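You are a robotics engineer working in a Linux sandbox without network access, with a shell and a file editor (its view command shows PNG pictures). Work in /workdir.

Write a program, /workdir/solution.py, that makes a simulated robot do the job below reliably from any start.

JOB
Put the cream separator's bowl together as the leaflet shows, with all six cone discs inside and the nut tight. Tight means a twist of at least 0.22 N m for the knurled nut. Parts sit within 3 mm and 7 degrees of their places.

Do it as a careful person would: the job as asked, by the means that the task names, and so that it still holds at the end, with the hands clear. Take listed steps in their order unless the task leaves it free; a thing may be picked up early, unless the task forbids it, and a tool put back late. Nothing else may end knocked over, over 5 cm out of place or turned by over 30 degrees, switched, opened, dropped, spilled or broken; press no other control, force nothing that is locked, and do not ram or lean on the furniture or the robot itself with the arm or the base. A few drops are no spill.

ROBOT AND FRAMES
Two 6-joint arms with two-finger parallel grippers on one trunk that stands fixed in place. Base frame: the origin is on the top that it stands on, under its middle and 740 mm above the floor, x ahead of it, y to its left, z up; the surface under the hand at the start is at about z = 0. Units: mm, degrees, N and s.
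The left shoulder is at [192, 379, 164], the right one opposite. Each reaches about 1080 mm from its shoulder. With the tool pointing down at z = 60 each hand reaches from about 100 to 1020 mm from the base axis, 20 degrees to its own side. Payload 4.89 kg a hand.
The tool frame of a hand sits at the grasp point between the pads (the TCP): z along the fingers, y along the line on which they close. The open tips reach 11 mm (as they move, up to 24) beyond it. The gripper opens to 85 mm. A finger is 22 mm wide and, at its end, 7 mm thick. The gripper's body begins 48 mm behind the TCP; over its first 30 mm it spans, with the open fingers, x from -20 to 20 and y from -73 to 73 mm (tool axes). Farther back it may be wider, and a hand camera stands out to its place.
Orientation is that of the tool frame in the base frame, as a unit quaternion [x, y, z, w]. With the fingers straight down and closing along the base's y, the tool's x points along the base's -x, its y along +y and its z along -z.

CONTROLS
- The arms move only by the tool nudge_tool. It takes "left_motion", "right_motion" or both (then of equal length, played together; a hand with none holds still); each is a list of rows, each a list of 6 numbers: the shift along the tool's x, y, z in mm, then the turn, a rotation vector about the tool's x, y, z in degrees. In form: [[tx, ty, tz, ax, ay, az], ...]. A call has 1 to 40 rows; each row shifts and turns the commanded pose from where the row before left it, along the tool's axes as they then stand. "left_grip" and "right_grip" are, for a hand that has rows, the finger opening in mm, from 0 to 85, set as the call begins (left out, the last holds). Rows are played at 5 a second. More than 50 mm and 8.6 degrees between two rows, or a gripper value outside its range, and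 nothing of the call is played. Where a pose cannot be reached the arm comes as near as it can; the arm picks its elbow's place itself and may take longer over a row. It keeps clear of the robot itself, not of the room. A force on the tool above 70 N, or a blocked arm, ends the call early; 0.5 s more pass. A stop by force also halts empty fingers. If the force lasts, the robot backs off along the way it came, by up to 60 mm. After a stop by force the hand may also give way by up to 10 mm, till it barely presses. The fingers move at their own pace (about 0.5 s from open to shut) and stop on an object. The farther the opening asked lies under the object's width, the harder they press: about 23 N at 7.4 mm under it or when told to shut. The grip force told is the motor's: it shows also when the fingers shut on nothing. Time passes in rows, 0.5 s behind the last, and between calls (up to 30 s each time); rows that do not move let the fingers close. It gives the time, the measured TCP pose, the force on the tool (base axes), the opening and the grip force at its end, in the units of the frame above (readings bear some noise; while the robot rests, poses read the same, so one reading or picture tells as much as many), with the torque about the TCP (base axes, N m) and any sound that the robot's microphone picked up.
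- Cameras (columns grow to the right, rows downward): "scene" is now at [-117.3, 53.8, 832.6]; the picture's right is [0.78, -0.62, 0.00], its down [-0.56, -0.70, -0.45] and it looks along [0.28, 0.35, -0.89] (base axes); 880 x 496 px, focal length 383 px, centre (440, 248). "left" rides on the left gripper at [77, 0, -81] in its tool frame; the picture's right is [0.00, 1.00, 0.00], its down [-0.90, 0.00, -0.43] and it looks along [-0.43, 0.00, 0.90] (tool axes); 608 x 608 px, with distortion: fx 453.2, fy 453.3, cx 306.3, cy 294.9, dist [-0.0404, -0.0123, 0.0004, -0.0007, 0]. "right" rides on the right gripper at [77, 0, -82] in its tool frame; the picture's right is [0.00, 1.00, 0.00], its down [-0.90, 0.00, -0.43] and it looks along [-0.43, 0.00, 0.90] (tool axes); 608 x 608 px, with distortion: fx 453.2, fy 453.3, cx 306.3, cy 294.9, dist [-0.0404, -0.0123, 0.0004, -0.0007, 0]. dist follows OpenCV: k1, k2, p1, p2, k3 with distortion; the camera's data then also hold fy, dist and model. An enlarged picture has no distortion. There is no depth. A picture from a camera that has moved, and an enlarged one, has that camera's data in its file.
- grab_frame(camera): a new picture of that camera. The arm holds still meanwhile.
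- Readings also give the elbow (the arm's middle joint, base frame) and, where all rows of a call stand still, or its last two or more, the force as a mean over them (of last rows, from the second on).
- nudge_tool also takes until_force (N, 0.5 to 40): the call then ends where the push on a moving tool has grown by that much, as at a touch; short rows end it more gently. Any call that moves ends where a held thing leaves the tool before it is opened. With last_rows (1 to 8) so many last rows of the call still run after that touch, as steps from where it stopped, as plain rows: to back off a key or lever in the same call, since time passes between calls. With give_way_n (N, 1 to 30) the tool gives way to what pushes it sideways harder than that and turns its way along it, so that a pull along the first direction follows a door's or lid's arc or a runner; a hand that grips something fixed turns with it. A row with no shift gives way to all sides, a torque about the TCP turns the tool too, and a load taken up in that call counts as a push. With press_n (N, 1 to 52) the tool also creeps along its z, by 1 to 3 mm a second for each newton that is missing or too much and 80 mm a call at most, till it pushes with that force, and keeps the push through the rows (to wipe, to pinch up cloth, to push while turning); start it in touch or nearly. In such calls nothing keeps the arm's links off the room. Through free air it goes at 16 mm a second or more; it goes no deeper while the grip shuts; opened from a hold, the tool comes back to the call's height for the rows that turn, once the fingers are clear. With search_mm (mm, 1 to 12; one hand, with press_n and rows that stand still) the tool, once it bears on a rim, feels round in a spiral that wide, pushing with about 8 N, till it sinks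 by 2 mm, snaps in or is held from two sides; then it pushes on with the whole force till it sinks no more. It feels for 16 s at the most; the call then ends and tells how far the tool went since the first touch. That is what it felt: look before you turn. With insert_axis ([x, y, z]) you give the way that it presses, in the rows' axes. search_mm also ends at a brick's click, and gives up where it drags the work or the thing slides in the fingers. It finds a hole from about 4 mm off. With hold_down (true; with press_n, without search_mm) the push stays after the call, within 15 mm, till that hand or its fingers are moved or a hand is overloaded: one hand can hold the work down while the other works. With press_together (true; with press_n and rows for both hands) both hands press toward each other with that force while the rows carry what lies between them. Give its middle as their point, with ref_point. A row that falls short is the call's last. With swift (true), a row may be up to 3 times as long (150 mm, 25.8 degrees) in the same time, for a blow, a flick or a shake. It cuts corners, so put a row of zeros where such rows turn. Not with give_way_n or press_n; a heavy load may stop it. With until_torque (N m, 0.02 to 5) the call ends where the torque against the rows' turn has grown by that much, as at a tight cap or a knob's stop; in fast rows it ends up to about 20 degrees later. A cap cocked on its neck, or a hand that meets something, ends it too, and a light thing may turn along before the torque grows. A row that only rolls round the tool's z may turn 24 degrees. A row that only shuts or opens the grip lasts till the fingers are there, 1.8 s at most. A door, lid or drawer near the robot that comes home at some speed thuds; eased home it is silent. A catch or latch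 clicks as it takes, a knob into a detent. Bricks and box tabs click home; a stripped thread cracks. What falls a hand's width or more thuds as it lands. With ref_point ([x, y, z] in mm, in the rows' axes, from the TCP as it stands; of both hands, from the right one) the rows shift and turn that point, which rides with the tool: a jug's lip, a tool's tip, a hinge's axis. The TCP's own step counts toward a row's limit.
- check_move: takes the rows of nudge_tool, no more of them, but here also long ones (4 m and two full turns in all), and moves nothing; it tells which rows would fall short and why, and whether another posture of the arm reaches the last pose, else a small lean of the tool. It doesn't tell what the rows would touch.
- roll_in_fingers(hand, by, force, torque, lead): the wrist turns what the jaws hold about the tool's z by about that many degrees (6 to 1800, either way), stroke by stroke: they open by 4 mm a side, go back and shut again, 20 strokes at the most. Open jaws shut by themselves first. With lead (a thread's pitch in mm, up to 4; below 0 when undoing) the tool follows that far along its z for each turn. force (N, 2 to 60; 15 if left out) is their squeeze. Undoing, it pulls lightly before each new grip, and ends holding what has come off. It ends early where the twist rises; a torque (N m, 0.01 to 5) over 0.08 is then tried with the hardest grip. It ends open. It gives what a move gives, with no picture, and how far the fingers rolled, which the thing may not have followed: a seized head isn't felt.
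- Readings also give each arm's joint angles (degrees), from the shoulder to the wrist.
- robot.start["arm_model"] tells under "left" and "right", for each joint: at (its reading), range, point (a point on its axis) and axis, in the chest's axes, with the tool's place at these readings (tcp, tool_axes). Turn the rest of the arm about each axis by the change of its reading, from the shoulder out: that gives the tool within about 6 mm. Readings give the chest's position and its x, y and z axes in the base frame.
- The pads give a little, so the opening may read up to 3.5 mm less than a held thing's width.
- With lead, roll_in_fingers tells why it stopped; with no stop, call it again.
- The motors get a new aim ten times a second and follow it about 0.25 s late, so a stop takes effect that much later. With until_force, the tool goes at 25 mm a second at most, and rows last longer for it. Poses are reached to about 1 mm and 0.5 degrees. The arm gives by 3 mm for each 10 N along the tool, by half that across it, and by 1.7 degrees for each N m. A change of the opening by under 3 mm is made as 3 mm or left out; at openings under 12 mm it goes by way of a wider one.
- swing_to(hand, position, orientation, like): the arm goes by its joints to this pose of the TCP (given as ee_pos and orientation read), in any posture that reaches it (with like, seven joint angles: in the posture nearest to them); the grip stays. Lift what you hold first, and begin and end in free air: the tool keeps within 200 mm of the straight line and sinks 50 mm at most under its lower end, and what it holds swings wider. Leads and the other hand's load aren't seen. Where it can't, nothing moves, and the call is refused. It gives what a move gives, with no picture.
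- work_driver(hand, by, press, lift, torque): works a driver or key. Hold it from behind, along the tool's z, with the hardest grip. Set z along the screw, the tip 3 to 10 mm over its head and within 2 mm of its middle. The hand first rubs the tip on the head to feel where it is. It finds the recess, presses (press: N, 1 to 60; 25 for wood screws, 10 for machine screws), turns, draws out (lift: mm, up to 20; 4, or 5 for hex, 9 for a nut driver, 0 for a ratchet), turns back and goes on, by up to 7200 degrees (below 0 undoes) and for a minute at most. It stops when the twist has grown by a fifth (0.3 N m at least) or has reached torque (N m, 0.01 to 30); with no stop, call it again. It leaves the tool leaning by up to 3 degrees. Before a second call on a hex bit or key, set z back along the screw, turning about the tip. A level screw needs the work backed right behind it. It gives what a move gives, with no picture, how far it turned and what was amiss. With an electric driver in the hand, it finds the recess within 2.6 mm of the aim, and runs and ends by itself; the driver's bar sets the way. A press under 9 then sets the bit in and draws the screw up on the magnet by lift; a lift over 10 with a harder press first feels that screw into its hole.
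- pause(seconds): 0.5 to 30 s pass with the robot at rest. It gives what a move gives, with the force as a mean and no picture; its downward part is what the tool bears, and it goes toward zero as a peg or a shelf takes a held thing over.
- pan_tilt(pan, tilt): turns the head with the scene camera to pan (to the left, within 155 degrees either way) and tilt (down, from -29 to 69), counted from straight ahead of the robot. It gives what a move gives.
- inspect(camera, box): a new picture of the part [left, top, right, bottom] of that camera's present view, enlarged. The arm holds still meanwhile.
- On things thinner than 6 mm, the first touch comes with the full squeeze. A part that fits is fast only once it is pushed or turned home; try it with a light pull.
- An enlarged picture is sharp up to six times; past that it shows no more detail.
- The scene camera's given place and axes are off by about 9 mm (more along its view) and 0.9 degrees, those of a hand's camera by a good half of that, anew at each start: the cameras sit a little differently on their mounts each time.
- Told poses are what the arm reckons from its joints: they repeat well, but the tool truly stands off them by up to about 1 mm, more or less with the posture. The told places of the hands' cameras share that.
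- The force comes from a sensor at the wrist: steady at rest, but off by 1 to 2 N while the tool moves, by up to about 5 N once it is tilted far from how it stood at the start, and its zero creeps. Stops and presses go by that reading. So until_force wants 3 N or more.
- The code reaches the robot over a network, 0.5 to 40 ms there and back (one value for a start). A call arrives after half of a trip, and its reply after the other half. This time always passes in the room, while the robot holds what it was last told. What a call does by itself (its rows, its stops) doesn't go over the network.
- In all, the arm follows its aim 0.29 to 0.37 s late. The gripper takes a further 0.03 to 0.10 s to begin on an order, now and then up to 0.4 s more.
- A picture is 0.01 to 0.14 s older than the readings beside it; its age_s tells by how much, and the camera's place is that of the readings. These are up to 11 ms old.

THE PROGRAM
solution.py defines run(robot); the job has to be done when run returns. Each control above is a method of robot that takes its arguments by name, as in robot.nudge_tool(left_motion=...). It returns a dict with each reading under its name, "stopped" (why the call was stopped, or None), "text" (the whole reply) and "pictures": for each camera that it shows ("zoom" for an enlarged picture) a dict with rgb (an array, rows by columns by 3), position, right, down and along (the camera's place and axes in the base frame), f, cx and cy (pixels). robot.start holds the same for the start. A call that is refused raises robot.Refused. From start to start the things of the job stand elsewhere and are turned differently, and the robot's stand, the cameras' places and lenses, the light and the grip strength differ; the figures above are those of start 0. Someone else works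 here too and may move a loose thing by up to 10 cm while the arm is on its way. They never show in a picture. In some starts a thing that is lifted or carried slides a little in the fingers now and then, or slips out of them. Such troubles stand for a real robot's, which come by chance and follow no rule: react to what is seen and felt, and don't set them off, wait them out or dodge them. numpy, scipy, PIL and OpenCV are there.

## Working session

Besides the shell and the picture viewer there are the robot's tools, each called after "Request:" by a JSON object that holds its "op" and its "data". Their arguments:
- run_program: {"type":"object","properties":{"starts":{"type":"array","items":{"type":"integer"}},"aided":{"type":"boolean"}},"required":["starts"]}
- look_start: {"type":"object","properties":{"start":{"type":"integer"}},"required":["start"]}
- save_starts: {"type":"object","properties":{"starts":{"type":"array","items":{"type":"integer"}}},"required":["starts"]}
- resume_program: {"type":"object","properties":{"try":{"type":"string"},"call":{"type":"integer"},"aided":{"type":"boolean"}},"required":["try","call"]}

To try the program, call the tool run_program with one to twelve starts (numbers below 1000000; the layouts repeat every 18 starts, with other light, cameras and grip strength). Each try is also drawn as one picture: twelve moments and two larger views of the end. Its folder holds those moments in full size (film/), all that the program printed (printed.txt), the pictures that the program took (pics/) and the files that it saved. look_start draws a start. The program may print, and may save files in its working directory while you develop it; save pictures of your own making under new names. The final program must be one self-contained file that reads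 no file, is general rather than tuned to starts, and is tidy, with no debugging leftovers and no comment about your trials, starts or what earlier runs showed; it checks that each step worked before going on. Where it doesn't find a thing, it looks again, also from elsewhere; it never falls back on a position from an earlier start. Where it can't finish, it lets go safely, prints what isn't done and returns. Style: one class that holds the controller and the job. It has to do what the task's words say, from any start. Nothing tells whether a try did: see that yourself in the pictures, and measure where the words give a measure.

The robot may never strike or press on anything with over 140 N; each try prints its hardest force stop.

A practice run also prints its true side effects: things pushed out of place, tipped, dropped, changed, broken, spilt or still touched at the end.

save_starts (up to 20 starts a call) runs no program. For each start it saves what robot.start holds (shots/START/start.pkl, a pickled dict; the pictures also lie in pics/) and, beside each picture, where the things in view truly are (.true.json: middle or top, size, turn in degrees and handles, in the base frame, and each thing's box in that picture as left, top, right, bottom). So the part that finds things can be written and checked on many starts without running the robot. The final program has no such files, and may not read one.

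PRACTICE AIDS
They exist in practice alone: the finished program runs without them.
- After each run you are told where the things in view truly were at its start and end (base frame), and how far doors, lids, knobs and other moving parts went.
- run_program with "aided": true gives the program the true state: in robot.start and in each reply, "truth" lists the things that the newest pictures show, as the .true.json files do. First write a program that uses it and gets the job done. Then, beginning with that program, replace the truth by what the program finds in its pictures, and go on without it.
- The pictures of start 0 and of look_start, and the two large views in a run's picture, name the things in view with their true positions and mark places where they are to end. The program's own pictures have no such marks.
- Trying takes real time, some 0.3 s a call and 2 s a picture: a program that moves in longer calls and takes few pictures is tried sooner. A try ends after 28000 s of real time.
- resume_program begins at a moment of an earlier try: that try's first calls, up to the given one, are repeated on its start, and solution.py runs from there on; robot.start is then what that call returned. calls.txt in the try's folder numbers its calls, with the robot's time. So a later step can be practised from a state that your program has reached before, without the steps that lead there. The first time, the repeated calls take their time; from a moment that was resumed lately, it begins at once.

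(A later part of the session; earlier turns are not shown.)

```bash
cd /workdir && sed -n 1,400p src/p4_job.py
```

```text
# ------------------------------------------------------------------------------------------------------- the job

HEAD_POSES = ((-20, 52), (60, 52), (20, 63))
TILE = np.array([266, 150])   # the part of the head's view that is enlarged at a time
SURE = 0.62                   # the score from which a match counts as a part
LIKELY = 0.55                 # the same for a part that may lie any way up
CARRY = 126.0                 # the height of a held part's foot over the spindle's foot
STAND_OFF = 57.0              # how far past the spindle the hand goes, so that its camera sees both spindle and load
PALM_LIMIT = 58.0             # the lowest TCP at which the palm clears the spindle
BOSS_LIMIT = 51.0             # the lowest TCP at which the fingers that hold the ring clear the base's boss
THREAD_TOP = 102.3            # the height of the nut's foot where it meets the thread
PITCH = 2.0                   # of the spindle's thread
TIGHT = 0.26                  # N m, with room for the sensor's noise over the 0.22 that are asked
MOST_TROUBLES = 12            # how often one step is tried
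GIVE = 0.3                    # mm that the arm gives for each newton along the tool


class BowlAssembler:
    """The controller and the job. A step that goes wrong raises RuntimeError, and is then tried again."""

    def __init__(self, robot):
        self.robot = robot
        self.reading = robot.start
        self.aim = {hand: self.tool(hand) for hand in HANDS}
        self.grip = {hand: 85.0 for hand in HANDS}
        self.stations = {hand: stations_of(hand) for hand in HANDS}
        self.mounts = {}        # the calibrated pose of a hand's camera in its tool frame
        self.hand = 'right'     # the hand at work
        self.load = None        # what that hand holds, with its pose in the tool frame
        self.things = []        # what stands on the bench, the bowl included
        self.fixtures = []      # cylinders round the stands that parts have left
        self.sides, self.leaflet, self.head_views = [], None, []
        self.placed = 0         # how many parts have been put on the base
        self.done = 0           # how many of them have been checked in their seats
        self.lost_at = None     # where a thing was last seen that is now looked for
        self.mirages = []       # things that were seen from afar and then not from near by
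        self.touched = set()    # the names of the parts that the fingers have been at in the present step
        self.nut_foot = None    # the nut's height on the thread
        self.bowl_moves = 0
        self.troubles = 0       # how often the present step has gone wrong
        self.random = np.random.default_rng(0)

    # ----- readings and moves

    def call(self, control, **arguments):
        try:
            reply = getattr(self.robot, control)(**arguments)
        except self.robot.Refused as refusal:
            raise RuntimeError(f'{control} was refused: {refusal}') from refusal
        self.reading = {**self.reading, **reply}
        return reply

    def tool(self, hand):
        pose = frame(self.reading[f'{hand}_ee_pos'])
        pose[:3, :3] = Rotation.from_quat(self.reading[f'{hand}_orientation']).as_matrix()
        return pose

    def joints(self, hand):
        return np.delete(self.reading[f'{hand}_joint angles'], 2)

    def opening(self, hand):
        return self.reading[f'{hand}_gripper_width']

    def nudge(self, hand, poses, twist=8.0, **options):
        """Takes the tool through the poses, and gives the reason if it was stopped on the way."""
        rows = [row for leg in zip([self.aim[hand], *poses], poses) for row in rows_between(*leg, twist)]
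        stopped = None
        while rows and not stopped:
            motion = {f'{hand}_motion': rows[:40], f'{hand}_grip': self.grip[hand]}
            stopped, rows = self.call('nudge_tool', **motion, **options)['stopped'], rows[40:]
        self.aim[hand] = self.tool(hand) if stopped else poses[-1]
        if 'press_n' in options:
            pressed = self.tool(hand)[2, 3] - GIVE * self.reading[f'{hand}_force'][2]
            self.aim[hand] = raised(self.aim[hand], pressed - self.aim[hand][2, 3])
        self.check_hold()
        return stopped

    def check_hold(self):
        """Notices a lost load. One that was lost over the bowl is first looked for on the spindle."""
        if self.load and self.opening(self.hand) < self.load.width - 5:
            part, self.lost_at, self.load = self.load.part, self.tool(self.hand) @ self.load.pose, None
            if self.bowl and part is STEPS[self.done][0] and apart(self.lost_at, self.bowl.pose) < 45:
                self.count_placed(self.done + 1)
            raise RuntimeError(f'the {part.name} slipped out of the fingers')

    def move(self, hand, *poses):
        """Goes through free air by the poses and comes to rest at the last. What it misses by corrects the aim."""
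        goal = poses[-1]
        for _ in range(3):
            stopped = self.nudge(hand, [*poses, goal])
            if stopped:
                raise RuntimeError(f'the {hand} hand was {stopped}')
            miss = inverse(goal) @ self.tool(hand)
            if np.linalg.norm(miss[:3, 3]) < 1.5 and np.linalg.norm(turn_of(miss)) < 1.5:
                self.aim[hand] = goal @ frame(0.3 * miss[:3, 3], 0.3 * turn_of(miss))
                return
            self.aim[hand], poses = self.tool(hand), ()
            if np.linalg.norm(miss[:3, 3]) > 15:
                break
        raise RuntimeError(f'the {hand} hand fell short')

    def lower(self, hand, pose):
        """Goes gently to a pose or till the tool meets something, and gives how far above the pose it ended."""
        self.nudge(hand, [pose], until_force=5)
        return self.tool(hand)[2, 3] - pose[2, 3]

    def set_fingers(self, hand, opening):
        self.grip[hand] = float(opening)
        self.nudge(hand, [self.aim[hand]] * 2)

    # ----- the room as the arms meet it

    def carries(self, hand):
        return bool(self.load) and hand == self.hand

    def on_hand(self, hand):
        load = spheres_round(self.load.part, self.load.pose) if self.carries(hand) else ()
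        return hand_spheres(self.opening(hand), load)

    def spheres(self, *hands):
        """Centres and radii of the spheres round these arms as they stand."""
        arms = [arm_spheres(hand, self.joints(hand), self.on_hand(hand)) for hand in hands]
        return np.vstack([centres[0] for centres, _ in arms]), np.concatenate([radii for _, radii in arms])

    def cylinders(self, but_for=None):
        standing = [cylinder for thing in self.things if thing is not but_for
                    for cylinder in cylinders_round(thing.part, thing.pose) + stand_under(thing.part, thing.pose)]
        return np.array(standing + self.fixtures).reshape(-1, 4)

    def gaps(self, hand, joints, on_hand, target=None):
        """For each posture and sphere of an arm, the room that is left; the other arm is taken to make way.
        On their way the fingers keep above all parts. At a target thing the margins are small, the fingers may touch
        it, and after trouble they may feel their way closer to what is around it, the more so where that is low."""
        centres, radii = arm_spheres(hand, joints, on_hand)
        parts = np.minimum(gap_to_cylinders(centres, self.cylinders()), centres[..., 2]) - 20
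        leaflet = gap_to_leaflet(centres, self.leaflet) - 32
        if target is None:
            parts[:, FINGERS_FROM:] = np.minimum(parts[:, FINGERS_FROM:], centres[:, FINGERS_FROM:, 2] - 108)
        else:
            others = self.cylinders(but_for=target)
            others = others[others[:, 3] > heights_of(target.part, target.pose)[0] + 5]
            others[others[:, 3] < 15, 2] -= 3 * self.troubles
            parts[:, FOREARM_FROM:] += 16
            margin = max(2 - 3 * self.troubles, -4)
            parts[:, FINGERS_FROM:] = gap_to_cylinders(centres[:, FINGERS_FROM:], others) - margin
            slack = 6 * np.clip(self.troubles - 1, 0, 3)
            leaflet[:, HAND_FROM:] += slack
            leaflet[:, FINGERS_FROM:] += 1.5 * slack
        column = gap_to_cylinders(centres, COLUMN[hand]) - 25
        column[:, :WRIST_FROM - 4] = 1e3
        body = np.minimum(gap_to_spheres(centres, MAST[:, :3], MAST[:, 3]),
                          gap_to_cylinders(centres, MAST_FOOT + COLUMN[OTHER[hand]])) - 6
        walls = [gap_to_wall(centres, side) for side in self.sides if side.wall]
        return np.min([parts, column, body, leaflet, gap_to_itself(centres, radii), *walls], axis=0) - radii

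    def can_swing(self, hand, joints):
        """Which postures are within the joints' limits, and not cut off by a part that the low shoulder would meet."""
        swings, swing = np.arange(-170, 171, 2.0), self.joints(hand)[0]
        centres, radii = arm_spheres(hand, np.outer(np.r_[swing, swings], np.eye(6)[0]), hand_spheres(0))
        room = (gap_to_cylinders(centres[:, :UPPER_ARM_FROM], self.cylinders()) - radii[:UPPER_ARM_FROM]).min(axis=1)
        barred = swings[room[1:] < min(room[0], 20) - 2]
        low, high = barred[barred < swing].max(initial=-180), barred[barred > swing].min(initial=180)
        return within_limits(joints) & (joints[..., 0] > low) & (joints[..., 0] < high)

    def rate(self, hand, options, on_hand, target=None):
        """How good each list of tool poses is for a hand: roomy and near, or -inf where one isn't clear.
        After repeated trouble the ratings are shuffled a little, so that other ways get their turn."""
        joints = np.array([[joints_for(hand, tool) for tool in tools] for tools in options])
        valid = self.can_swing(hand, joints).all(axis=1)
        room = np.full(len(options), -1.0)
        if valid.any():
            room[valid] = self.gaps(hand, joints[valid].reshape(-1, 6), on_hand, target).reshape(valid.sum(), -1).min(1)
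        way = np.linalg.norm((joints[:, 0] - self.joints(hand)) * JOINT_LEVER, axis=1)
        shuffle = np.random.default_rng(self.troubles).uniform(-20, 20, len(options)) * (self.troubles > 1)
        return np.where(room > 0, np.minimum(room, 25) - way / 60 + shuffle, -np.inf)

    def on_bench(self, points, margin):
        return np.all([points @ side.normal < side.offset - margin for side in self.sides], axis=0)

    def usable(self, hand, stations):
        """Those of the postures that are clear, with the hand well over the bench or high up."""
        stations = stations[self.can_swing(hand, stations)]
        places = linkage(hand, stations).tool[:, :3, 3]
        stations = stations[self.on_bench(places, 195 - places[:, 2] / 2) | (places[:, 2] > 450)]
        return stations[self.gaps(hand, stations, self.on_hand(hand)).min(axis=1) > 0]

    # ----- planning

    def plan(self, hand, goal, shun_other):
        """Postures that lead an arm to the goal, or None. Where an end is cramped, it only may not get more so.
        A load is kept low, so that it would not fall far."""
        on_hand, other = self.on_hand(hand), self.spheres(OTHER[hand])

        def room(joints):
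            gaps = self.gaps(hand, joints, on_hand)
            centres, radii = arm_spheres(hand, joints, on_hand)
            return np.minimum(gaps, gap_to_spheres(centres, *other) - radii - 15) if shun_other else gaps

        def clear(first, second):
            return (room(postures_between(nodes[first], nodes[second])) >= least).all()

        nodes = np.array([self.joints(hand), goal])
        least = room(nodes).min(axis=0).clip(None, 0) - 2
        if clear(0, 1):
            return nodes
        stations, ends = self.stations[hand].copy(), linkage(hand, nodes).tool
        stations[:, 5] = np.interp(self.random.uniform(-0.5, 1.5, len(stations)), (0, 1), nodes[:, 5])
        stations[::4, 5] = self.random.uniform(-160, 160, len(stations[::4]))
        if self.carries(hand):
            stations = np.vstack([stations, *(postures_near(hand, tool, self.random) for tool in ends)])
        lifted = [joints_for(hand, raised(tool, rise)) for tool in ends for rise in (20, 50, 90, 160)]
        stations = np.vstack([self.usable(hand, stations), *filter(within_limits, lifted)])
        nodes = np.vstack([nodes, stations[(room(stations) >= least).all(axis=1)]])
        high = (linkage(hand, nodes).tool[:, 2, 3] - ends[:, 2, 3].max() - 30).clip(0) * self.carries(hand)
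        costs = cdist(nodes * JOINT_LEVER, nodes * JOINT_LEVER) ** 1.5 * (1 + (high + high[:, None]) / 20)
        checked = set()
        for _ in range(1200):
            before = dijkstra(costs, indices=1, return_predecessors=True)[1]
            path = [0]
            while path[-1] not in (1, -9999):
                path.append(before[path[-1]])
            if path[-1] != 1:
                return None
            for leg in sorted(set(zip(path, path[1:])) - checked):
                checked.add(leg)
                if not clear(*leg):
                    costs[leg] = costs[leg[::-1]] = 0
            if all(costs[leg] for leg in zip(path, path[1:])):
                corners = [0]
                while corners[-1] != 1:
                    corners.append(next(node for node in path[::-1] if clear(corners[-1], node)))
                return nodes[corners]
        return None

    def follow(self, hand, corners, ending=()):
        """Takes an arm along planned postures; the poses of an ending stand in for the last of them."""
        poses = []
        for start, end in zip(corners, corners[1:]):
            if linkage(hand, postures_between(start, end)).reach.min() > 90:
                tools = linkage(hand, postures_between(start, end, 40.0)).tool
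                poses += [*tools[1:], tools[-1]]
                continue
            if poses:
                self.move(hand, *poses)
            self.swing(hand, postures_between(start, end, 110.0)[1:])
            poses = [self.aim[hand]]
        self.move(hand, *poses[:-2], *(ending or poses[-1:]))

    def swing(self, hand, postures):
        """Goes joint by joint, which rows cannot do where the wrist passes over the arm's own column."""
        arm = linkage(hand, postures)
        for joints, tool in zip(postures[abs(arm.reach) > 40], arm.tool[abs(arm.reach) > 40]):
            reply = self.call('swing_to', hand=hand, position=tool[:3, 3].tolist(),
                              orientation=Rotation.from_matrix(tool[:3, :3]).as_quat().tolist(),
                              like=np.insert(joints, 2, 0).tolist())
            self.aim[hand] = self.tool(hand)
            self.check_hold()
            if reply['stopped']:
                raise RuntimeError(f'the {hand} arm was stopped: {reply["stopped"]}')

    def room_from(self, hand, joints, spheres):
        """For each posture of an arm, the gap to these spheres."""
        centres, radii = arm_spheres(hand, joints, self.on_hand(hand))
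        return (gap_to_spheres(centres, *spheres) - radii).min(axis=1)

    def park(self, hand, spheres):
        """Takes an arm to wait clear of these spheres, off the work and on its own side; tells whether it got there.
        It stays where it is while the tall spindle, which its shoulder may sweep over, has not been found."""
        if self.bowl is None and not self.load:
            return False
        stations = self.usable(hand, self.stations[hand])
        stations = stations[self.room_from(hand, stations, self.spheres(OTHER[hand])) > 20]
        places, rooms = linkage(hand, stations).tool[:, :3, 3], self.room_from(hand, stations, spheres)
        work = np.reshape([thing.pose[:3, 3] for thing in self.things], (-1, 3))
        off_the_work = cdist(places, work).min(axis=1, initial=550)
        way = np.linalg.norm((stations - self.joints(hand)) * JOINT_LEVER, axis=1)
        from_home = np.maximum(SIDE[hand] * places[:, 1], -200) + places[:, 0].clip(0) / 2
        order = np.argsort(way / 20 + from_home - rooms.clip(None, 160) - off_the_work / 3)
        for index in order[rooms[order] > 25][:16:4]:
            path = self.plan(hand, stations[index], shun_other=True)
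            if path is not None:
                self.follow(hand, path)
                return True
        return False

    def make_way(self, hand, postures):
        """Sees to it that the other arm is clear of these postures of the hand's arm, and tells whether it is.
        After trouble, one that cannot get away may be passed more closely."""
        centres, radii = arm_spheres(hand, postures, self.on_hand(hand))
        other, swept = OTHER[hand], (centres.reshape(-1, 3), np.tile(radii, len(postures)))
        room = self.room_from(other, self.joints(other), swept)[0]
        return room > 25 or self.park(other, swept) or room > max(25 - 8 * self.troubles, 0)

    def travel(self, hand, tool, onward=(), then=()):
        """Takes a hand to a pose round all that is in the way, and then straight through some more. The other arm
        also leaves room for the onward poses; if it is shut in, this one first steps back."""
        goals = np.array([joints_for(hand, pose) for pose in (tool, *onward)])
        if not np.isfinite(goals).all():
            raise RuntimeError(f'the {hand} hand cannot reach there')
        for stepped_back in (False, True):
            path = self.plan(hand, goals[0], shun_other=False)
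            if path is not None:
                swept = [postures_between(start, end, 50.0) for start, end in zip(path, path[1:])]
                if not self.make_way(hand, np.vstack([*swept, goals])):
                    path = self.plan(hand, goals[0], shun_other=True) if self.make_way(hand, goals) else None
            if path is not None:
                break
            if stepped_back or not self.park(hand, self.spheres(OTHER[hand])):
                raise RuntimeError(f'no clear way for the {hand} hand')
        self.follow(hand, path, [tool, tool, *then] if then else [tool])

    # ----- looking

    def look(self, hand):
        """A view from a hand's camera. It also corrects the places of the things that are known only roughly, though
        it doesn't tell well enough from afar that one has left its stand."""
        picture = self.call('inspect', camera=hand, box=[0, 0, 608, 608])['pictures']['zoom']
        tool, depth_errors = self.tool(hand), (0,) if hand in self.mounts else (0, -14, 14)
        view = make_view(picture, tool @ self.mounts.get(hand, CAMERA_MOUNT), tool, self.opening(hand), depth_errors)
        rough = [thing for thing in self.things if thing.score < 1 and in_picture(view, thing.pose[:3, 3], 20)]
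        for found in detect(view, {thing.part.name: thing.part for thing in rough}.values())[::-1]:
            for thing in rough:
                if (found.part is thing.part and found.score > SURE and apart(found.pose, thing.pose) < 45
                        and found.pose[2, 3] > min(thing.pose[2, 3], thing.part.rests[0]) - 1):
                    thing.pose, thing.score = found.pose, 1.0 if hand in self.mounts else found.score
        return view

    def way_to_look(self, hand, pose, new_side=False):
        """The tool's pose to look from right above a place, or None. For a new side it is turned, if there is room."""
        place, yaw = pose[:3, 3], yaw_of(self.aim[hand]) + 180
        tilts, turns = grid((0, -20), np.arange(-180, 180, 30)).T
        options = [[pointing_down(place, yaw + turn, tilt) @ frame(-max(190 - place[2], 135) * UP)]
                   for tilt, turn in zip(tilts, turns)]
        ratings = self.rate(hand, options, self.on_hand(hand))
        ratings -= 15 * (tilts < 0) + 3 * new_side * (60 - abs(turns)).clip(0)
        return options[ratings.argmax()][0] if np.isfinite(ratings.max()) else None

    def look_at(self, hand, pose, new_side=False):
        tool = self.way_to_look(hand, pose, new_side)
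        if tool is None:
            raise RuntimeError(f'the {hand} hand has no room to look')
        self.travel(hand, tool)
        return self.look(hand)

    def turn_head(self, pan, tilt):
        if not np.allclose(self.reading['head pan, tilt'], (pan, tilt), atol=1):
            self.call('pan_tilt', pan=pan, tilt=tilt)

    def survey(self):
        """Finds the bench's sides and the leaflet."""
        for pan, tilt in HEAD_POSES:
            self.turn_head(pan, tilt)
            self.head_views.append(make_view(self.call('grab_frame', camera='scene')['pictures']['scene']))
        centres, radii = self.spheres(*HANDS)
        robot = np.vstack([centres, MAST[:-1, :3]]), np.r_[radii, MAST[:-1, 3]]
        self.leaflet = find_leaflet(self.head_views, *robot)
        self.sides = find_sides(self.head_views, *robot, self.leaflet)

    def all_of(self, part):
        return [thing for thing in self.things if thing.part is part]

    def forget(self, thing):
        """Strikes a thing from the list; its stand stays. The ring has only the stand from which it first goes."""
        self.things = [other for other in self.things if other is not thing]
        if thing.part is not RING or not self.fixtures:
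            self.fixtures += stand_under(thing.part, thing.pose)

    def lose(self, thing):
        self.forget(thing)
        self.lost_at = thing.pose
        if thing.score < 1:
            self.mirages.append(thing)
        raise RuntimeError(f'the {thing.part.name} is no longer where it was seen')

    @property
    def bowl(self):
        return next(iter(self.all_of(BOWLS[self.placed])), None)

    def count_placed(self, count):
        self.bowl.part, self.placed = BOWLS[count], count

    def expected(self, part):
        """How many of a part should stand on the bench."""
        parts = [BOWLS[self.placed]] + [part for part, _ in STEPS[self.placed:]]
        return sum(other is part for other in parts) - bool(self.load and self.load.part is part)

    def missing(self):
        return [part for part in (BOWLS[self.placed], *PARTS[1:]) if len(self.all_of(part)) < self.expected(part)]

    def hidden(self, eye, points, hands):
        """Which points the leaflet, the robot's body or these arms hide from an eye."""
        rays = points[:, None] + (eye - points)[:, None] * np.linspace(0, 0.6, 30)[:, None]
        hidden = (gap_to_leaflet(rays, self.leaflet) < 0).any(axis=1)
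        if hands:
            centres, radii = self.spheres(*hands)
            columns = [(x, y, top - 50, radius) for hand in HANDS for x, y, radius, top in COLUMN[hand]]
            body = np.vstack([MAST[:-4], columns, np.c_[centres, radii]])
            hidden |= behind_spheres(eye, points, body[:, :3], body[:, 3])
        return hidden
```

```bash
cd /workdir && sed -n 400,740p src/p4_job.py
```

```text
    def could_show(self, view, place):
        """Whether a picture could show a part at this place, rather than the robot or the leaflet's drawings."""
        return (gap_to_leaflet(place, self.leaflet) > 12 and gap_to_cylinders(place[None], BODY)[0] > -15
                and not self.hidden(view.pose[:3, 3], place[None], ())[0])

    def clash(self, first, second):
        """Whether two things are too close to be both real. A coloured part that fell may lie on another one."""
        part = STEPS[self.done][0]
        if self.troubles and part.colour != 'steel' and (first.part is part) != (second.part is part):
            return False
        return apart(first.pose, second.pose) < 0.75 * (first.part.radius + second.part.radius)

    def keep_best(self, view, found, least):
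        """Adds what was found to the things known, keeping the best matches of each kind."""
        for thing in found:
            thing.score -= 0.12 * any(other.part is thing.part and apart(other.pose, thing.pose) < 35
                                      for other in self.mirages)
        found = [thing for thing in found if thing.score > least and self.could_show(view, thing.pose[:3, 3])]
        candidates, self.things = sorted(self.things + found, key=lambda thing: -thing.score), []
        for thing in candidates:
            if len(self.all_of(thing.part)) < self.expected(thing.part) and not any(
                    self.clash(thing, other) for other in self.things):
                self.things.append(thing)

    def take_note(self, view):
        """Notes the parts that a picture shows. One that the fingers have been at may also lie any way up, and so may
        any that stays missing."""
        self.keep_best(view, detect(view, list(filter(self.expected, (BOWLS[self.placed], *PARTS[1:])))), SURE)
        for part in [part for part in self.missing() if part.name in self.touched or self.troubles > 3]:
            alike = [thing.pose for thing in self.things if thing.part.colour == part.colour == 'steel']
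            places = [place for place in patches_of(view, part) if self.on_bench(place, -20)
                      and self.could_show(view, place) and all(apart(frame(place), pose) > 30 for pose in alike)]
            self.keep_best(view, [fit_any_way(view, part, place) for place in places[:3]], LIKELY)

    def search(self):
        """Looks with the head, and then with the hands, until every part is accounted for."""
        cells = grid(np.arange(-150, 760, 25), np.arange(-520, 720, 25), [25])
        cells = cells[self.on_bench(cells, -150) & (gap_to_leaflet(cells, self.leaflet) > 0)]
        cells = cells[gap_to_cylinders(cells, BODY) > 0]
        seen = {'head': np.zeros(len(cells)), 'hand': np.zeros(len(cells))}   # how well, from 0 to 1
        looks = {'head': 0, 'hand': 0}
        while self.missing():
            if looks['hand'] > 8:
                raise RuntimeError(f'the {self.missing()[0].name} is nowhere to be seen')
            places = [thing.pose[:3, 3] for thing in self.things] or [(250, 0, 0)]
            middle = np.mean(places, axis=0) if self.lost_at is None else self.lost_at[:3, 3] * [1, 1, 0]
            likely = np.exp(-np.linalg.norm(cells - middle, axis=1) / (220 if self.lost_at is None else 60))
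            for thing in self.things:
                likely *= gap_to_cylinders(cells - 25 * UP, cylinders_round(thing.part, thing.pose)) > 8
            gain, head, box, shown = self.best_tile(cells, likely * (1 - seen['head']) * (1 - seen['hand']))
            likely *= 1 - 0.97 * seen['head']
            if gain > 0.12 * likely @ (1 - seen['hand']) and looks['head'] < 9 + 3 * looks['hand']:
                self.turn_head(*head)
                view, eye = make_view(self.call('inspect', camera='scene', box=box)['pictures']['zoom']), 'head'
            else:
                if self.load:
                    self.set_aside()
                (view, shown), eye = self.look_from_elsewhere(cells, likely, seen['hand']), 'hand'
            looks[eye] += 1
            seen[eye] = np.maximum(seen[eye], shown)
            self.take_note(view)
        self.lost_at = None

    def best_tile(self, cells, weights):
        """The part of the head's view that shows the most weight: gain, head pose, box and the cells shown."""
        tiles = []
        for head, view in zip(HEAD_POSES, self.head_views):
            clear = ~self.hidden(view.pose[:3, 3], cells, HANDS)
            corners = grid(*(np.linspace(0, room, 1 + int(room / 20)).round() for room in view.size - TILE))
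            within = project(view, cells) - corners[:, None]
            shown = np.all((within > 26) & (within < TILE - 26), axis=2) & clear
            best = (shown @ weights).argmax()
            box = np.r_[corners[best], corners[best] + TILE].astype(int).tolist()
            tiles.append((shown[best] @ weights, head, box, shown[best]))
        return max(tiles, key=lambda tile: tile[0])

    def look_from_elsewhere(self, cells, weights, seen):
        """Takes a hand's camera to where it sees the most weight better than it was seen before, and gives its view
        and how well that shows each cell; after trouble it goes closer. While the tall spindle's place is unknown, the
        arm whose shoulder may sweep over it stays still."""
        hands = sorted(HANDS, key=lambda hand: weights @ (np.linalg.norm(cells - SHOULDER[hand], axis=1) < 300))
        options = []
        for hand in hands if self.bowl else hands[:1]:
            stations = self.usable(hand, self.stations[hand])
            stations[:, 5] = self.random.uniform(-160, 160, len(stations))
            stations = stations[self.gaps(hand, stations, self.on_hand(hand)).min(axis=1) > 0]
            if not self.bowl:
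                stations = stations[self.room_from(hand, stations, self.spheres(OTHER[hand])) > 40]
            for joints, tool in zip(stations, linkage(hand, stations).tool):
                camera = tool @ CAMERA_MOUNT
                x, y, depth = apply(inverse(camera), cells).T
                shown = (abs(x) < 0.5 * depth) & (y > -0.5 * depth) & (y < 0.25 * depth)
                shown[shown] = ~self.hidden(camera[:3, 3], cells[shown], [OTHER[hand]])
                shown = shown * np.interp(depth + 30 * min(self.troubles, 4), (320, 500, 620), (1, 0.55, 0))
                way = np.linalg.norm((joints - self.joints(hand)) * JOINT_LEVER)
                options.append(((shown - 0.9 * seen).clip(0) @ weights / (1500 + way), hand, joints, tool, shown))
        for _, hand, joints, tool, shown in sorted(options, key=lambda option: -option[0])[:9:3]:
            if self.plan(hand, joints, shun_other=not self.bowl) is not None:
                self.travel(hand, tool)
                return self.look(hand), shown
        raise RuntimeError('there is no clear way to look from elsewhere')

    def locate(self, hand, view, thing):
        """Corrects a thing's pose from a hand's view of it, and forgets it if it isn't there. It is taken to stand
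        level unless a calibrated camera clearly shows otherwise. Gives the pose in which it shows."""
        part, others = thing.part, [other for other in self.things if other is not thing]
        guesses = [found.pose for found in detect(view, [part])[:12] if apart(found.pose, thing.pose) < 130
                   and all(apart(found.pose, other.pose) > 40 for other in others)]
        fits = [fit(view, part, slid_to(view, guess, error), (3, 3, 6, 10, 10), pivot=part.height / 2 * UP)
                for guess in (*guesses[:2], thing.pose) for error in view.depth_errors]
        free = max(fits, key=lambda result: result[1] + likeness(view, part, result[0]))[0]
        sink = min(free[2, 3] - np.array(part.rests), key=abs)
        level = fit(view, part, upright(slid_to(view, free, -sink)[:3, 3], yaw_of(free)), (1, 1, 0, 0, 0))[0]
        free_score, level_score = likeness(view, part, free), likeness(view, part, level)
        if max(free_score, level_score) < SURE:
            self.lose(thing)
        askew = (lean_of(free) > 4 or abs(sink) > 3) and free_score > level_score + 0.1 * (sink < 7)
        thing.pose, thing.score = free if askew and hand in self.mounts else level, 2.0
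        return free

    def study(self, hand, thing):
        """Finds out from two sides how a part lies that may have fallen, and forgets it if it isn't there.
        Which end of a reversible part is its top stays as it was thought to be."""
        part, views, poses = thing.part, [], [thing.pose]
        for new_side in (False, True):
            middle = middle_of(part, thing.pose)
            views.append(self.look_at(hand, frame(middle), new_side))
            patches = [place for place in patches_of(views[-1], part) if np.linalg.norm(place - middle) < 55]
            poses += [thing.pose] + [fit_any_way(views[-1], part, place).pose for place in (middle, *patches[:1])]
            thing.pose, merit = best_of(views, part, poses)
        if merit < LIKELY - 0.05:
            self.lose(thing)
        if part.reversible and thing.pose[:3, 2] @ poses[0][:3, 2] < -0.5:
            thing.pose = turned_over(part, thing.pose)
        thing.score = 2.0

    def look_closer(self, thing):
        """Studies a thing with a hand that has room to look at it; without one, the thing is looked for anew."""
        hands = [hand for hand in HANDS if self.way_to_look(hand, frame(middle_of(thing.part, thing.pose))) is not None]
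        if not hands:
            self.lose(thing)
        self.study(max(hands, key=lambda hand: hand in self.mounts), thing)

    def best_tour(self, hand, things):
        """The one of these things that a hand can best look at from three sides, and its poses for that."""
        stances = ((-90, 170, 57), (-90, 260, 0), (0, 260, 57), (0, 170, 0), (90, 170, 57), (90, 260, 0))
        targets = [(thing, yaw) for thing in things or [self.bowl] for yaw in range(0, 360, 30)]
        options = [[pointing_down(thing.pose[:3, 3] + ahead * heading(yaw + turn) + height * UP, yaw + turn)
                    for turn, height, ahead in stances] for thing, yaw in targets]
        ratings = self.rate(hand, options, self.on_hand(hand))
        if not np.isfinite(ratings.max()):
            raise RuntimeError(f'the {hand} hand has no room to calibrate its camera')
        return targets[ratings.argmax()][0], options[ratings.argmax()]

    def calibrate(self, hand):
        """Finds how a hand's camera really sits, from six views of one of the larger parts on the bare bench."""
        standing = [thing for thing in self.things if thing.part.height > 30 and lean_of(thing.pose) < 1
                    and abs(thing.pose[2, 3]) < 1]
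        thing = self.best_tour(hand, standing)[0]
        self.locate(hand, self.look_at(hand, thing.pose), thing)
        tools = self.best_tour(hand, [thing])[1]
        views, places = [], []
        for index, tool in enumerate(tools):
            self.travel(hand, tool, tools[index + 1:])
            views.append(self.look(hand))
            places.append(self.locate(hand, views[-1], thing)[:3, 3])
        for spread in ((4, 4, 10, 0, 0), (4, 4, 10, 0, 0), (2, 2, 5, 0, 0)):
            sightings = [inverse(view.pose) @ fit(view, thing.part, upright(place, yaw_of(thing.pose)), spread)[0]
                         for view, place in zip(views, places)]
            mount, place, error = solve_mount([view.tool for view in views], np.array(sightings)[:, :3, 3])
            places = [place] * len(views)
            for view in views:
                view.pose = view.tool @ mount
        thing.pose = upright((*place[:2], 0), yaw_of(thing.pose))
        if error > 0.7:
            raise RuntimeError(f'the views of the {thing.part.name} do not agree')
        self.mounts[hand] = mount

    # ----- taking and setting down

    def opening_for(self, width):
        """How far the fingers open to go round a part. After trouble it may lie close to something."""
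        return width + (8.0 if self.troubles else 14.0)

    def best_grip(self, hand, thing):
        """A hand's best grip on a thing: its rating, and the tool's poses to look, over it, on it and lifted."""
        part, pose = thing.part, thing.pose
        low, top = heights_of(part, pose)
        any_tilt = has_fallen(pose) or part is RING and self.troubles > 1
        tilts = [tilt for tilt in range(-165, 181, 15) if width_at(part, tilt) < 70] if any_tilt else part.tilts
        yaws, tilts = grid(np.arange(0, 360, 10), tilts).T
        grasps = np.array([pose @ grip_on(part, yaw, tilt) for yaw, tilt in zip(yaws, tilts)])
        widths = np.array([width_at(part, tilt) for tilt in tilts])
        tips = np.array([lowest_tip(grasp, width + 7) for grasp, width in zip(grasps, widths)])
        free_below = stand_under(part, pose) and not (part is RING and self.troubles)
        rises = (low - (9 if free_below else 0.5) - tips).clip(0)
        grasps[:, 2, 3] += rises
        slant = frame(-25 * UP * (has_fallen(pose) and part is not RING))   # keeps the fingers off a raised rim
        options = np.array([[grasp @ frame(-max(100, (grasp[2, 3] - 150) / min(grasp[2, 2], -0.4)) * UP),
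                             raised(grasp, top + 28 - tip) @ slant, grasp, raised(grasp, CARRY - low)]
                            for grasp, tip in zip(grasps, tips + rises)])
        ratings = np.full(len(options), -np.inf)
        possible = (rises <= 5) & (grasps[:, 2, 2] < -0.3)
        for width in set(widths[possible]):
            these = possible & (widths == width)
            ratings[these] = self.rate(hand, options[these], hand_spheres(self.opening_for(width)), thing)
        ratings -= (tilts != part.tilts[0]) * (100 + abs(tilts - part.tilts[0])) + 100 * regrips_needed(part, tilts)
        ratings -= (part is CARRIER and not any_tilt) * abs(wrap(yaws - 30, 60))
        ratings -= 3 * (tips.max() - tips if part is RING else has_fallen(pose) * (rises + 50 * abs(grasps[:, 2, 1])))
        return ratings.max(), options[ratings.argmax()]

    def way_to_take(self, hand, thing):
        rating, way = self.best_grip(hand, thing)
        if not np.isfinite(rating):
            raise RuntimeError(f'the {hand} hand cannot get at the {thing.part.name}')
        return way

    def way_onto(self, part, grip, site, foot):
        """The tool's poses that put a part, held by a grip, onto the spindle: to look, above it, and lowered as far
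        as the palm clears the spindle and the fingers clear what lies under the part."""
        above = raised(site, CARRY) @ grip
        limits = [BOSS_LIMIT - above[2, 3]] if part is RING else [
            PALM_LIMIT + abs(tilt_of(above)) / 3 - above[2, 3], foot + 3 - lowest_tip(above, part.width)]
        lowered = raised(above, max(foot - CARRY, *limits))
        return [frame((STAND_OFF + tilt_of(above)) * unit(-above[:3, 0] * [1, 1, 0])) @ above, above, lowered]

    def access(self, hand, bowl, part):
        """The share of all sides from which a hand could put such a part on a bowl that stands so."""
        if gap_to_cylinders(bowl.pose[None, :3, 3], BODY)[0] < BASE.radius + 12:
            return 0.0
        options = [self.way_onto(part, grip_on(part, 0, part.tilts[0]), bowl.pose @ upright((0, 0, 0), yaw), 0)
                   for yaw in range(0, 360, 20)]
        return np.isfinite(self.rate(hand, options, hand_spheres(part.width + 14), bowl)).mean()

    def serving_hands(self, part):
        return [hand for hand in HANDS if self.access(hand, self.bowl, part) > (0.1 if part is RING else 0.3)]

    def hand_for(self, things, hands):
        """Of these hands and things, the pair that suits best, or None. Repeated trouble changes the hand."""
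        favour = 25 if self.troubles < 3 else -60
        pairs = [(self.best_grip(hand, thing)[0] + favour * (hand == self.hand) + 25 * (hand in self.mounts),
                  hand, thing) for hand in hands for thing in things]
        pairs = [pair for pair in pairs if np.isfinite(pair[0])]
        return max(pairs, key=lambda pair: pair[0])[1:] if pairs else None

    def take(self, hand, thing):
        """Picks a thing up."""
        part, self.hand = thing.part, hand
        self.grip[hand] = self.opening_for(part.width)
        if hand not in self.mounts:
            self.calibrate(hand)
        may_have_fallen = has_fallen(thing.pose) or self.troubles and thing.pose[2, 3] < 22 and thing is not self.bowl
        if may_have_fallen:
            self.study(hand, thing)
        look, over, grasp, lifted = self.way_to_take(hand, thing)
        for _ in range(0 if may_have_fallen and lean_of(thing.pose) > 4 else 3):
            self.travel(hand, look, [over, grasp, lifted])
            self.locate(hand, self.look(hand), thing)
            look, over, grasp, lifted = self.way_to_take(hand, thing)
            if apart(self.tool(hand), look) < 40:
                break
        width = width_at(part, tilt_of(inverse(thing.pose) @ grasp))
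        self.grip[hand] = self.opening_for(width)
        self.travel(hand, look, [over, grasp, lifted], then=[lifted, over])
        self.touched.add(part.name)
        short = self.lower(hand, grasp)
        if short > 4.5:
            raise RuntimeError(f'the fingers met something {short:.0f} mm above their hold on the {part.name}')
        self.set_fingers(hand, 0)
        if abs(self.opening(hand) - width) > 4:
            raise RuntimeError(f'the fingers shut on {self.opening(hand):.0f} mm, not on the {part.name}')
        self.load = Record(part=part, pose=inverse(self.tool(hand)) @ thing.pose, width=width, troubles=0)
        self.forget(thing)
        self.move(hand, *[raised(self.aim[hand], rise) for rise in (5, 12, 22, 40)], lifted)

    def let_go(self, hand):
        """Opens the fingers just clear of the load and draws the hand up."""
        load, self.load = self.load, None
        self.set_fingers(hand, load.width + (6 if load.part is RING else 12))
        self.draw_up(hand)

    def draw_up(self, hand):
        """Raises a hand clear of the parts, as far as the arm reaches."""
        rise = 190 - self.aim[hand][2, 3]
        if self.carries(hand):
            rise = max(rise, CARRY - heights_of(self.load.part, self.aim[hand] @ self.load.pose)[0])
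        poses = [raised(self.aim[hand], share * max(rise, 0)) for share in (1, 0.8, 0.6, 0.4)]
        self.move(hand, next((pose for pose in poses if joints_for(hand, pose)[2] > 10), self.aim[hand]))

    def free_sites(self, part, near):
        """Places on the bare bench with room for a part and the fingers, the nearest first."""
        places = grid(np.arange(60, 460, 20), np.arange(-260, 460, 20), [0])
        room = np.minimum(gap_to_cylinders(places, self.cylinders()), gap_to_leaflet(places, self.leaflet) - 30)
        if self.lost_at is not None:
            room[np.linalg.norm(places - self.lost_at[:3, 3] * [1, 1, 0], axis=1) < 150] = 0
        places = places[self.on_bench(places, 110) & (room > part.radius + 20)]
        return [upright(place) for place in places[np.argsort(np.linalg.norm(places - near[:3, 3], axis=1))]]

    def way_down(self, hand, site):
        """The tool's poses that set the load on a site as near to upright as its grip allows, or None. Held from its
        side, a part may be set down leaning, and drops onto its foot. Held from below, it is laid on its side or at
        least so that there is room for a next grip from farther up."""
        part, grip = self.load.part, inverse(self.load.pose)
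        tilt, options, next_grips = tilt_of(grip), [], []
        if regrips_needed(part, tilt) == 0:
            leans = np.arange(0, np.clip(abs(tilt) - 27, 1, 46), 15)
        else:
            leans, next_tilt = ((part.lying, part.lying + 15), 90) if regrips_needed(part, tilt) == 1 else ((180,), 135)
            next_grips = [grip_on(part, np.degrees(np.arctan2(-grip[0, 1], grip[1, 1])), np.copysign(next_tilt, tilt))]
        leans, yaws = grid(leans, np.arange(0, 360, 20)).T
        for lean, yaw in zip(leans, yaws):
            stance = upright(site[:3, 3], yaw) @ frame(turn=-np.copysign(lean, tilt) * grip[:3, 1])
            stance = stance @ frame(-part.height / 2 * UP)
            tool = raised(stance @ grip, -min(heights_of(part, stance)[0], lowest_tip(stance @ grip, self.load.width)))
            options.append([raised(tool, CARRY), raised(tool, 50), tool])
            options[-1] += [tool @ self.load.pose @ next_grip for next_grip in next_grips]
        ratings = self.rate(hand, options, self.on_hand(hand), Record(part=part, pose=site)) - leans
        return options[ratings.argmax()][:3] if np.isfinite(ratings.max()) else None

    def put_down(self, hand, sites):
        """Sets the load on the first of the sites that the hand can get to."""
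        part = self.load.part
        for site in sites:
            way = self.way_down(hand, site)
            if way:
                self.travel(hand, way[0], way[1:])
                with suppress(RuntimeError):
                    self.measure_load(self.look(hand))
                way = self.way_down(hand, site)
            if way:
                self.travel(hand, way[0], way[1:])
                if self.lower(hand, raised(way[-1], -4)) > 12:
                    self.fixtures.append((*site[:2, 3], part.radius, 4))
                    raise RuntimeError(f'the {part.name} met something on its way down')
                pose = self.tool(hand) @ self.load.pose
                pose = upright((*pose[:2, 3], 0), yaw_of(pose)) if lean_of(pose) < 60 else pose
                self.things.append(Record(part=part, pose=pose, score=2.0))
                self.let_go(hand)
                return
        raise RuntimeError(f'there is no room to put the {part.name} down')
```

```bash
cd /workdir && sed -n 740,1043p src/p4_job.py
```

```text
        raise RuntimeError(f'there is no room to put the {part.name} down')

    def set_aside(self):
        """Puts the load down where it can be worked with: the bowl where both hands get to its spindle, and a part
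        where a hand that gets to the spindle can take it well."""
        part, here = self.load.part, self.tool(self.hand)
        sites = self.free_sites(part, here)
        if part is BOWLS[self.placed]:
            def merit(site):
                bowl = Record(part=part, pose=site)
                for_ring = min(0.2, max(self.access(hand, bowl, RING) for hand in HANDS)) if part is BOWLS[0] else 0
                for_discs = min(0.7, *(self.access(hand, bowl, DISC) for hand in HANDS))
                return for_discs + 5 * for_ring - 0.5 * bars_shoulder(site) - apart(site, here) / 800
            sites = sorted(sites[:160], key=merit, reverse=True)
        elif self.bowl:
            hands = self.serving_hands(part)
            sites = chain((site for site in sites[:150]
                           if any(self.best_grip(hand, Record(part=part, pose=site))[0] > 10 for hand in hands)), sites)
        self.put_down(self.hand, sites)

    def bring_bowl_within_reach(self, part):
        """Moves the bowl if no hand gets this part to its spindle or, after trouble, if it bars a shoulder; but not
        while the part itself lies at it. A bowl that can't be taken either is looked at from near by."""
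        well_placed = self.serving_hands(part) and not (self.troubles > 1 and bars_shoulder(self.bowl.pose))
        if well_placed or any(apart(thing.pose, self.bowl.pose) < 80 for thing in self.all_of(part)):
            return
        choice = self.hand_for([self.bowl], HANDS)
        if choice and self.bowl_moves < 4:
            self.take(*choice)
            self.bowl_moves += 1
            self.set_aside()
        elif self.bowl.score < 1:
            self.look_closer(self.bowl)

    # ----- the spindle

    def way_to_seat(self, hand, foot):
        """The best way to put the load on the spindle, or None. A disc's hexagon goes on the carrier's, and the nut
        has to be held straight, from where there is room to turn it."""
        part, grip, bowl = self.load.part, inverse(self.load.pose), self.bowl.pose
        yaws = range(0, 360, 60 if part is DISC else 15)
        foot = (THREAD_TOP if part is NUT else foot) - 2
        options = [self.way_onto(part, grip, bowl @ upright((0, 0, 0), yaw), foot) for yaw in yaws]
        ratings = self.rate(hand, options, hand_spheres(part.width + 12), self.bowl)
        awry = lean_of(grip) < 173 if part is NUT else min(abs(tilt_of(grip) - np.array(part.tilts))) > 12
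        if awry or not np.isfinite(ratings.max()):
            return None
        if part is NUT:
            first = self.stroke(hand)[0]
            ratings -= np.nan_to_num([abs(spin_of(hand, way[-1]) - first) / 4 for way in options])
        return options[ratings.argmax()]

    def measure_load(self, view):
        part, guess = self.load.part, view.tool @ self.load.pose
        shape = with_all_edges(part) if lean_of(guess) > 60 else part
        for spread in ((3, 3, 3, 7, 7), (9, 9, 9, 22, 22)):
            pose, support = fit(view, shape, guess, spread, pivot=inverse(self.load.pose)[:3, 3])
            if support > 0.55:
                self.load.pose = inverse(view.tool) @ pose
                return
        raise RuntimeError(f'the {part.name} cannot be made out in the fingers')

    def measure_bowl(self, view):
        """Corrects the bowl's place, to the edges that guide a load on; forgets the bowl if it isn't there."""
        bowl = self.bowl
        others = [(self.load.part, view.tool @ self.load.pose)] if self.load else []
        shapes = BOWLS[self.done:self.placed + 1]
        poses = [fit(view, shape, bowl.pose, (25, 25, 0, 0, 0), others)[0] for shape in shapes]
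        scores = [likeness(view, shape, pose, others) for shape, pose in zip(shapes, poses)]
        pose, support = poses[np.argmax(scores)], 1.0
        if self.load:
            pose, support = fit(view, guide_of(bowl.part, self.load.part), pose, (1, 1, 0, 0, 0), others)
        if support < 0.4 or max(scores) < 0.5:
            self.lose(bowl)
        bowl.pose, bowl.score = pose, 2.0

    def thread_on(self, hand, foot):
        """Lowers the load over the spindle, down to its seat or as far as the fingers can go with it."""
        part, way = self.load.part, self.way_to_seat(hand, foot)
        for _ in range(3):
            self.travel(hand, way[0], way[1:])
            view = self.look(hand)
            self.measure_load(view)
            self.measure_bowl(view)
            way = self.way_to_seat(hand, foot)
            if way is None:
                raise RuntimeError(f'the {part.name} cannot be got onto the spindle as it is held')
            if apart(view.tool, way[0]) < 12:
                break
        self.travel(hand, way[1], way[2:])
        short = self.lower(hand, way[2])
        if short > 4.5:
            raise RuntimeError(f'the {part.name} stuck {short:.0f} mm above its place')

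    def find_last_part(self, hand, part, foot):
        """The pose of the part last put on, and whether it lies at this height. Looks from more sides after trouble or
        if it doesn't seem to; a part that isn't on the spindle at all counts as lost."""
        lowest = -2.0 if part is DISC else -4.0   # where a disc is missing, the one under it shows
        highest, views = 4.0 if part is NUT else 2.7, []
        for new_side in (False, True, True):
            views.append(self.look_at(hand, raised(self.bowl.pose, foot), new_side))
            self.measure_bowl(views[-1])
            seat = raised(self.bowl.pose, foot)
            pose, score = fit_on_spindle(views, part, seat, [(BOWLS[self.done], self.bowl.pose)])
            rise = pose[2, 3] - seat[2, 3]
            in_seat = score > 0.55 and lowest < rise < highest and apart(pose, seat) < 2.7 and lean_of(pose) < 5
            if in_seat and (new_side or not self.troubles):
                return pose, True
        if score > 0.55 and (rise > 0 or part is NUT):
            return pose, False
        self.count_placed(self.done)
        self.lost_at, self.nut_foot = self.bowl.pose, None
        raise RuntimeError(f'the {part.name} is not on the spindle')

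    # ----- the nut

    def over_nut(self, hand, spin, height):
        """The tool's pose straight over the spindle, with the wrist at this spin and the fingertips at this height."""
        tool = pointing_down(self.bowl.pose[:3, 3] + (height + tip_reach(NUT.width)) * UP, 0)
        return tool @ frame(turn=(spin - spin_of(hand, tool)) * UP)

    def stroke(self, hand):
        """The wrist's spins from which and to which it has the most room to turn on the nut."""
        spins = np.arange(-150, 151, 10)
        options = [[self.over_nut(hand, spin, 94)] for spin in spins]
        clear = np.isfinite(self.rate(hand, options, hand_spheres(46), self.bowl))
        ends = np.flatnonzero(np.diff(np.r_[0, clear, 0])).reshape(-1, 2)
        if not len(ends) or np.ptp(ends, axis=1).max() < 7:
            raise RuntimeError(f'the {hand} hand has no room to turn the nut')
        first, beyond = ends[np.ptp(ends, axis=1).argmax()]
        return spins[first], spins[beyond - 1]

    def roll(self, hand, spin, lead=0.0, **options):
        """Rolls the tool about its own axis to this spin; gives the angle that it went and why it stopped."""
        start = spin_of(hand, self.aim[hand])
        angles = np.linspace(0, spin - start, 2 + int(abs(spin - start) / (15 if lead else 22)))
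        poses = [self.aim[hand] @ frame(lead * angle / 360 * UP, angle * UP) for angle in angles[1:]]
        stopped = self.nudge(hand, poses, 23.0, **options)
        return spin_of(hand, self.tool(hand)) - start, stopped

    def twist(self, hand):
        return self.reading[f'{hand}_wrist_torque'][2]

    def regrip_nut(self, hand, spin, height):
        """Takes the nut anew, with the wrist at this spin and the fingertips at this height.
        Gives what the sensor read of twist while the fingers were open."""
        self.set_fingers(hand, NUT.width + 12)
        self.nudge(hand, [self.over_nut(hand, spin_of(hand, self.aim[hand]), height)])
        self.roll(hand, spin)
        self.move(hand, self.over_nut(hand, spin, height))
        zero = self.twist(hand)
        self.set_fingers(hand, 0)
        if abs(self.opening(hand) - NUT.width) > 4:
            raise RuntimeError('the fingers missed the nut')
        return zero

    def start_nut(self, hand):
        """Turns the nut, which rests on the spindle, into the thread and tries it with a light pull."""
        swing = self.stroke(hand)[1] - spin_of(hand, self.aim[hand])
        axis = upright(self.bowl.pose[:3, 3])
        poses = [axis @ upright((0, 0, 0), -angle) @ inverse(axis) @ self.aim[hand]
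                 for angle in np.linspace(0, swing, 2 + int(abs(swing) / 7.9))]
        if not self.make_way(hand, np.array([joints_for(hand, pose) for pose in poses[::3]])):
            raise RuntimeError('the other arm is in the way')
        self.nudge(hand, poses, press_n=5)
        turned = self.tool(hand)
        if (turned @ self.load.pose)[2, 3] < THREAD_TOP - 6:
            self.load.pose = turned_over(NUT, self.load.pose)
            raise RuntimeError('the nut slid over the thread, as it does when it is upside down')
        self.nudge(hand, [raised(turned, rise) for rise in (0.5, 1.0, 1.5, 2.0, 2.0, 2.0)])
        if self.reading[f'{hand}_force'][2] > -3.5 and self.tool(hand)[2, 3] > turned[2, 3] + 1.2:
            raise RuntimeError('the nut did not take the thread')
        self.nut_foot = THREAD_TOP - PITCH * swing / 360

    def run_nut_down(self, hand, seat):
        first, last = self.stroke(hand)
        for _ in range(int(3200 / (last - first))):
            self.regrip_nut(hand, first, self.nut_foot + 4)
            angle, stopped = self.roll(hand, last, PITCH, until_torque=0.12)
            self.nut_foot = max(seat, self.nut_foot - PITCH * angle / 360)
            if stopped and self.nut_foot < seat + 2:
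                self.nut_foot = seat
                return
        raise RuntimeError('the nut did not run down to the hood')

    def find_flats(self, hand, first):
        """The wrist's spin, soon after the first, at which the pads lie flat on the nut. Its width, felt at three
        spins, rises and falls like an octagon's."""
        spins, trials, widths = first + np.array([0, 15, 30]), first + np.arange(45), []
        for spin in spins:
            self.regrip_nut(hand, spin, self.nut_foot + 4)
            widths.append(self.opening(hand))
        expected = NUT.width * np.cos(np.radians(22.5 - abs(wrap(spins - trials[:, None], 45))))
        return trials[np.std(expected - widths, axis=1).argmin()]

    def tighten_nut(self, hand):
        """Twists the nut by its flats. The bowl would turn along too soon, so the hand also presses it to the bench,
        with a share of the grip's force. A twist counts if the fingers, which creep down the nut, are still clear
        of the hood; two of them have to be tight."""
        first, twists = self.stroke(hand)[0], []
        for share in (0.55, 0.62, 0.68, 0.5, 0.6, 0.7):
            zero = self.regrip_nut(hand, self.find_flats(hand, first), self.nut_foot + 7)
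            press = min(share * self.reading[f'{hand}_grip_force'], 18)
            turns = [self.aim[hand] @ frame(turn=angle * UP) for angle in (0, 0, 0, 0, 4, 8, 10)]
            if self.nudge(hand, turns, press_n=press):
                raise RuntimeError('the fingers slid off the nut')
            clear = self.tool(hand)[2, 3] - tip_reach(NUT.width) > self.nut_foot + 0.8
            if clear and self.twist(hand) - zero > TIGHT:
                twists.append(self.twist(hand) - zero)
            if len(twists) == 2:
                print(f'The nut was tightened with {twists[0]:.2f} and {twists[1]:.2f} N m.')
                self.set_fingers(hand, NUT.width + 12)
                self.draw_up(hand)
                return
        raise RuntimeError('the nut did not come tight')

    # ----- the job

    def fetch(self, part, foot):
        """Sees to it that the working hand holds such a part, and so that it can put it on the spindle.
        One that lies amiss on the bowl comes first."""
        for _ in range(5):
            if self.load and self.load.part is BOWLS[self.placed]:
                self.set_aside()
            self.search()
            if not self.load:
                self.bring_bowl_within_reach(part)
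                things = self.all_of(part)
                things = [thing for thing in things if apart(thing.pose, self.bowl.pose) < 45] or things
                choice = self.hand_for(things, self.serving_hands(part)) or self.hand_for(things, HANDS)
                if choice is None:
                    self.look_closer(min(things, key=lambda thing: thing.score))
                    raise RuntimeError(f'neither hand can get at the {part.name}')
                self.take(*choice)
            if self.way_to_seat(self.hand, foot):
                return
            self.set_aside()
        raise RuntimeError(f'neither hand can get the {part.name} onto the spindle')

    def do_step(self, part, foot):
        if self.placed == self.done:
            self.fetch(part, foot)
            self.thread_on(self.hand, foot)
            if part is NUT:
                self.start_nut(self.hand)
            self.count_placed(self.done + 1)
            self.let_go(self.hand)
        self.search()
        if self.nut_foot is not None:
            pose, as_reckoned = self.find_last_part(self.hand, NUT, self.nut_foot)
            self.nut_foot = self.nut_foot if as_reckoned else pose[2, 3]
            self.run_nut_down(self.hand, foot)
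            self.tighten_nut(self.hand)
        pose, seated = self.find_last_part(self.hand, part, foot)
        if not seated or part is NUT and self.nut_foot is None:
            if self.nut_foot is None:
                self.count_placed(self.done)
                self.things.append(Record(part=part, pose=pose, score=2.0))
            raise RuntimeError(f'the {part.name} does not lie in its seat')
        self.done += 1

    def back_off(self):
        """After trouble, draws the working hand up with its load or with loose fingers. A load that gives trouble
        again is put down."""
        if not self.load and self.grip[self.hand] == 0:
            self.set_fingers(self.hand, min(self.opening(self.hand) + 12, 85))
        self.draw_up(self.hand)
        if self.load:
            self.load.troubles += 1
            if self.load.troubles % 2 == 0:
                self.set_aside()

    def give_up(self):
        """Frees the hand: a load goes to a free place or, failing that, gently onto what is under it."""
        with suppress(RuntimeError, ValueError):
            self.back_off()
            if self.load:
                self.set_aside()
        with suppress(RuntimeError, ValueError):
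            if self.load:
                height = heights_of(self.load.part, self.aim[self.hand] @ self.load.pose)[0]
                self.lower(self.hand, raised(self.aim[self.hand], -height))
                self.let_go(self.hand)
        print('Not done:', ', '.join(part.name for part, _ in STEPS[self.done:]))

    def run(self):
        self.survey()
        while self.done < len(STEPS) and self.troubles < MOST_TROUBLES:
            try:
                if self.troubles:
                    self.back_off()
                self.do_step(*STEPS[self.done])
                self.troubles, self.touched = 0, set()
            except (RuntimeError, ValueError) as trouble:
                print(f'Step {self.done + 1}: {trouble}.')
                self.troubles += 1
        if self.done == len(STEPS):
            print('The bowl is together and the nut is tight.')
        else:
            self.give_up()


def run(robot):
    BowlAssembler(robot).run()
```

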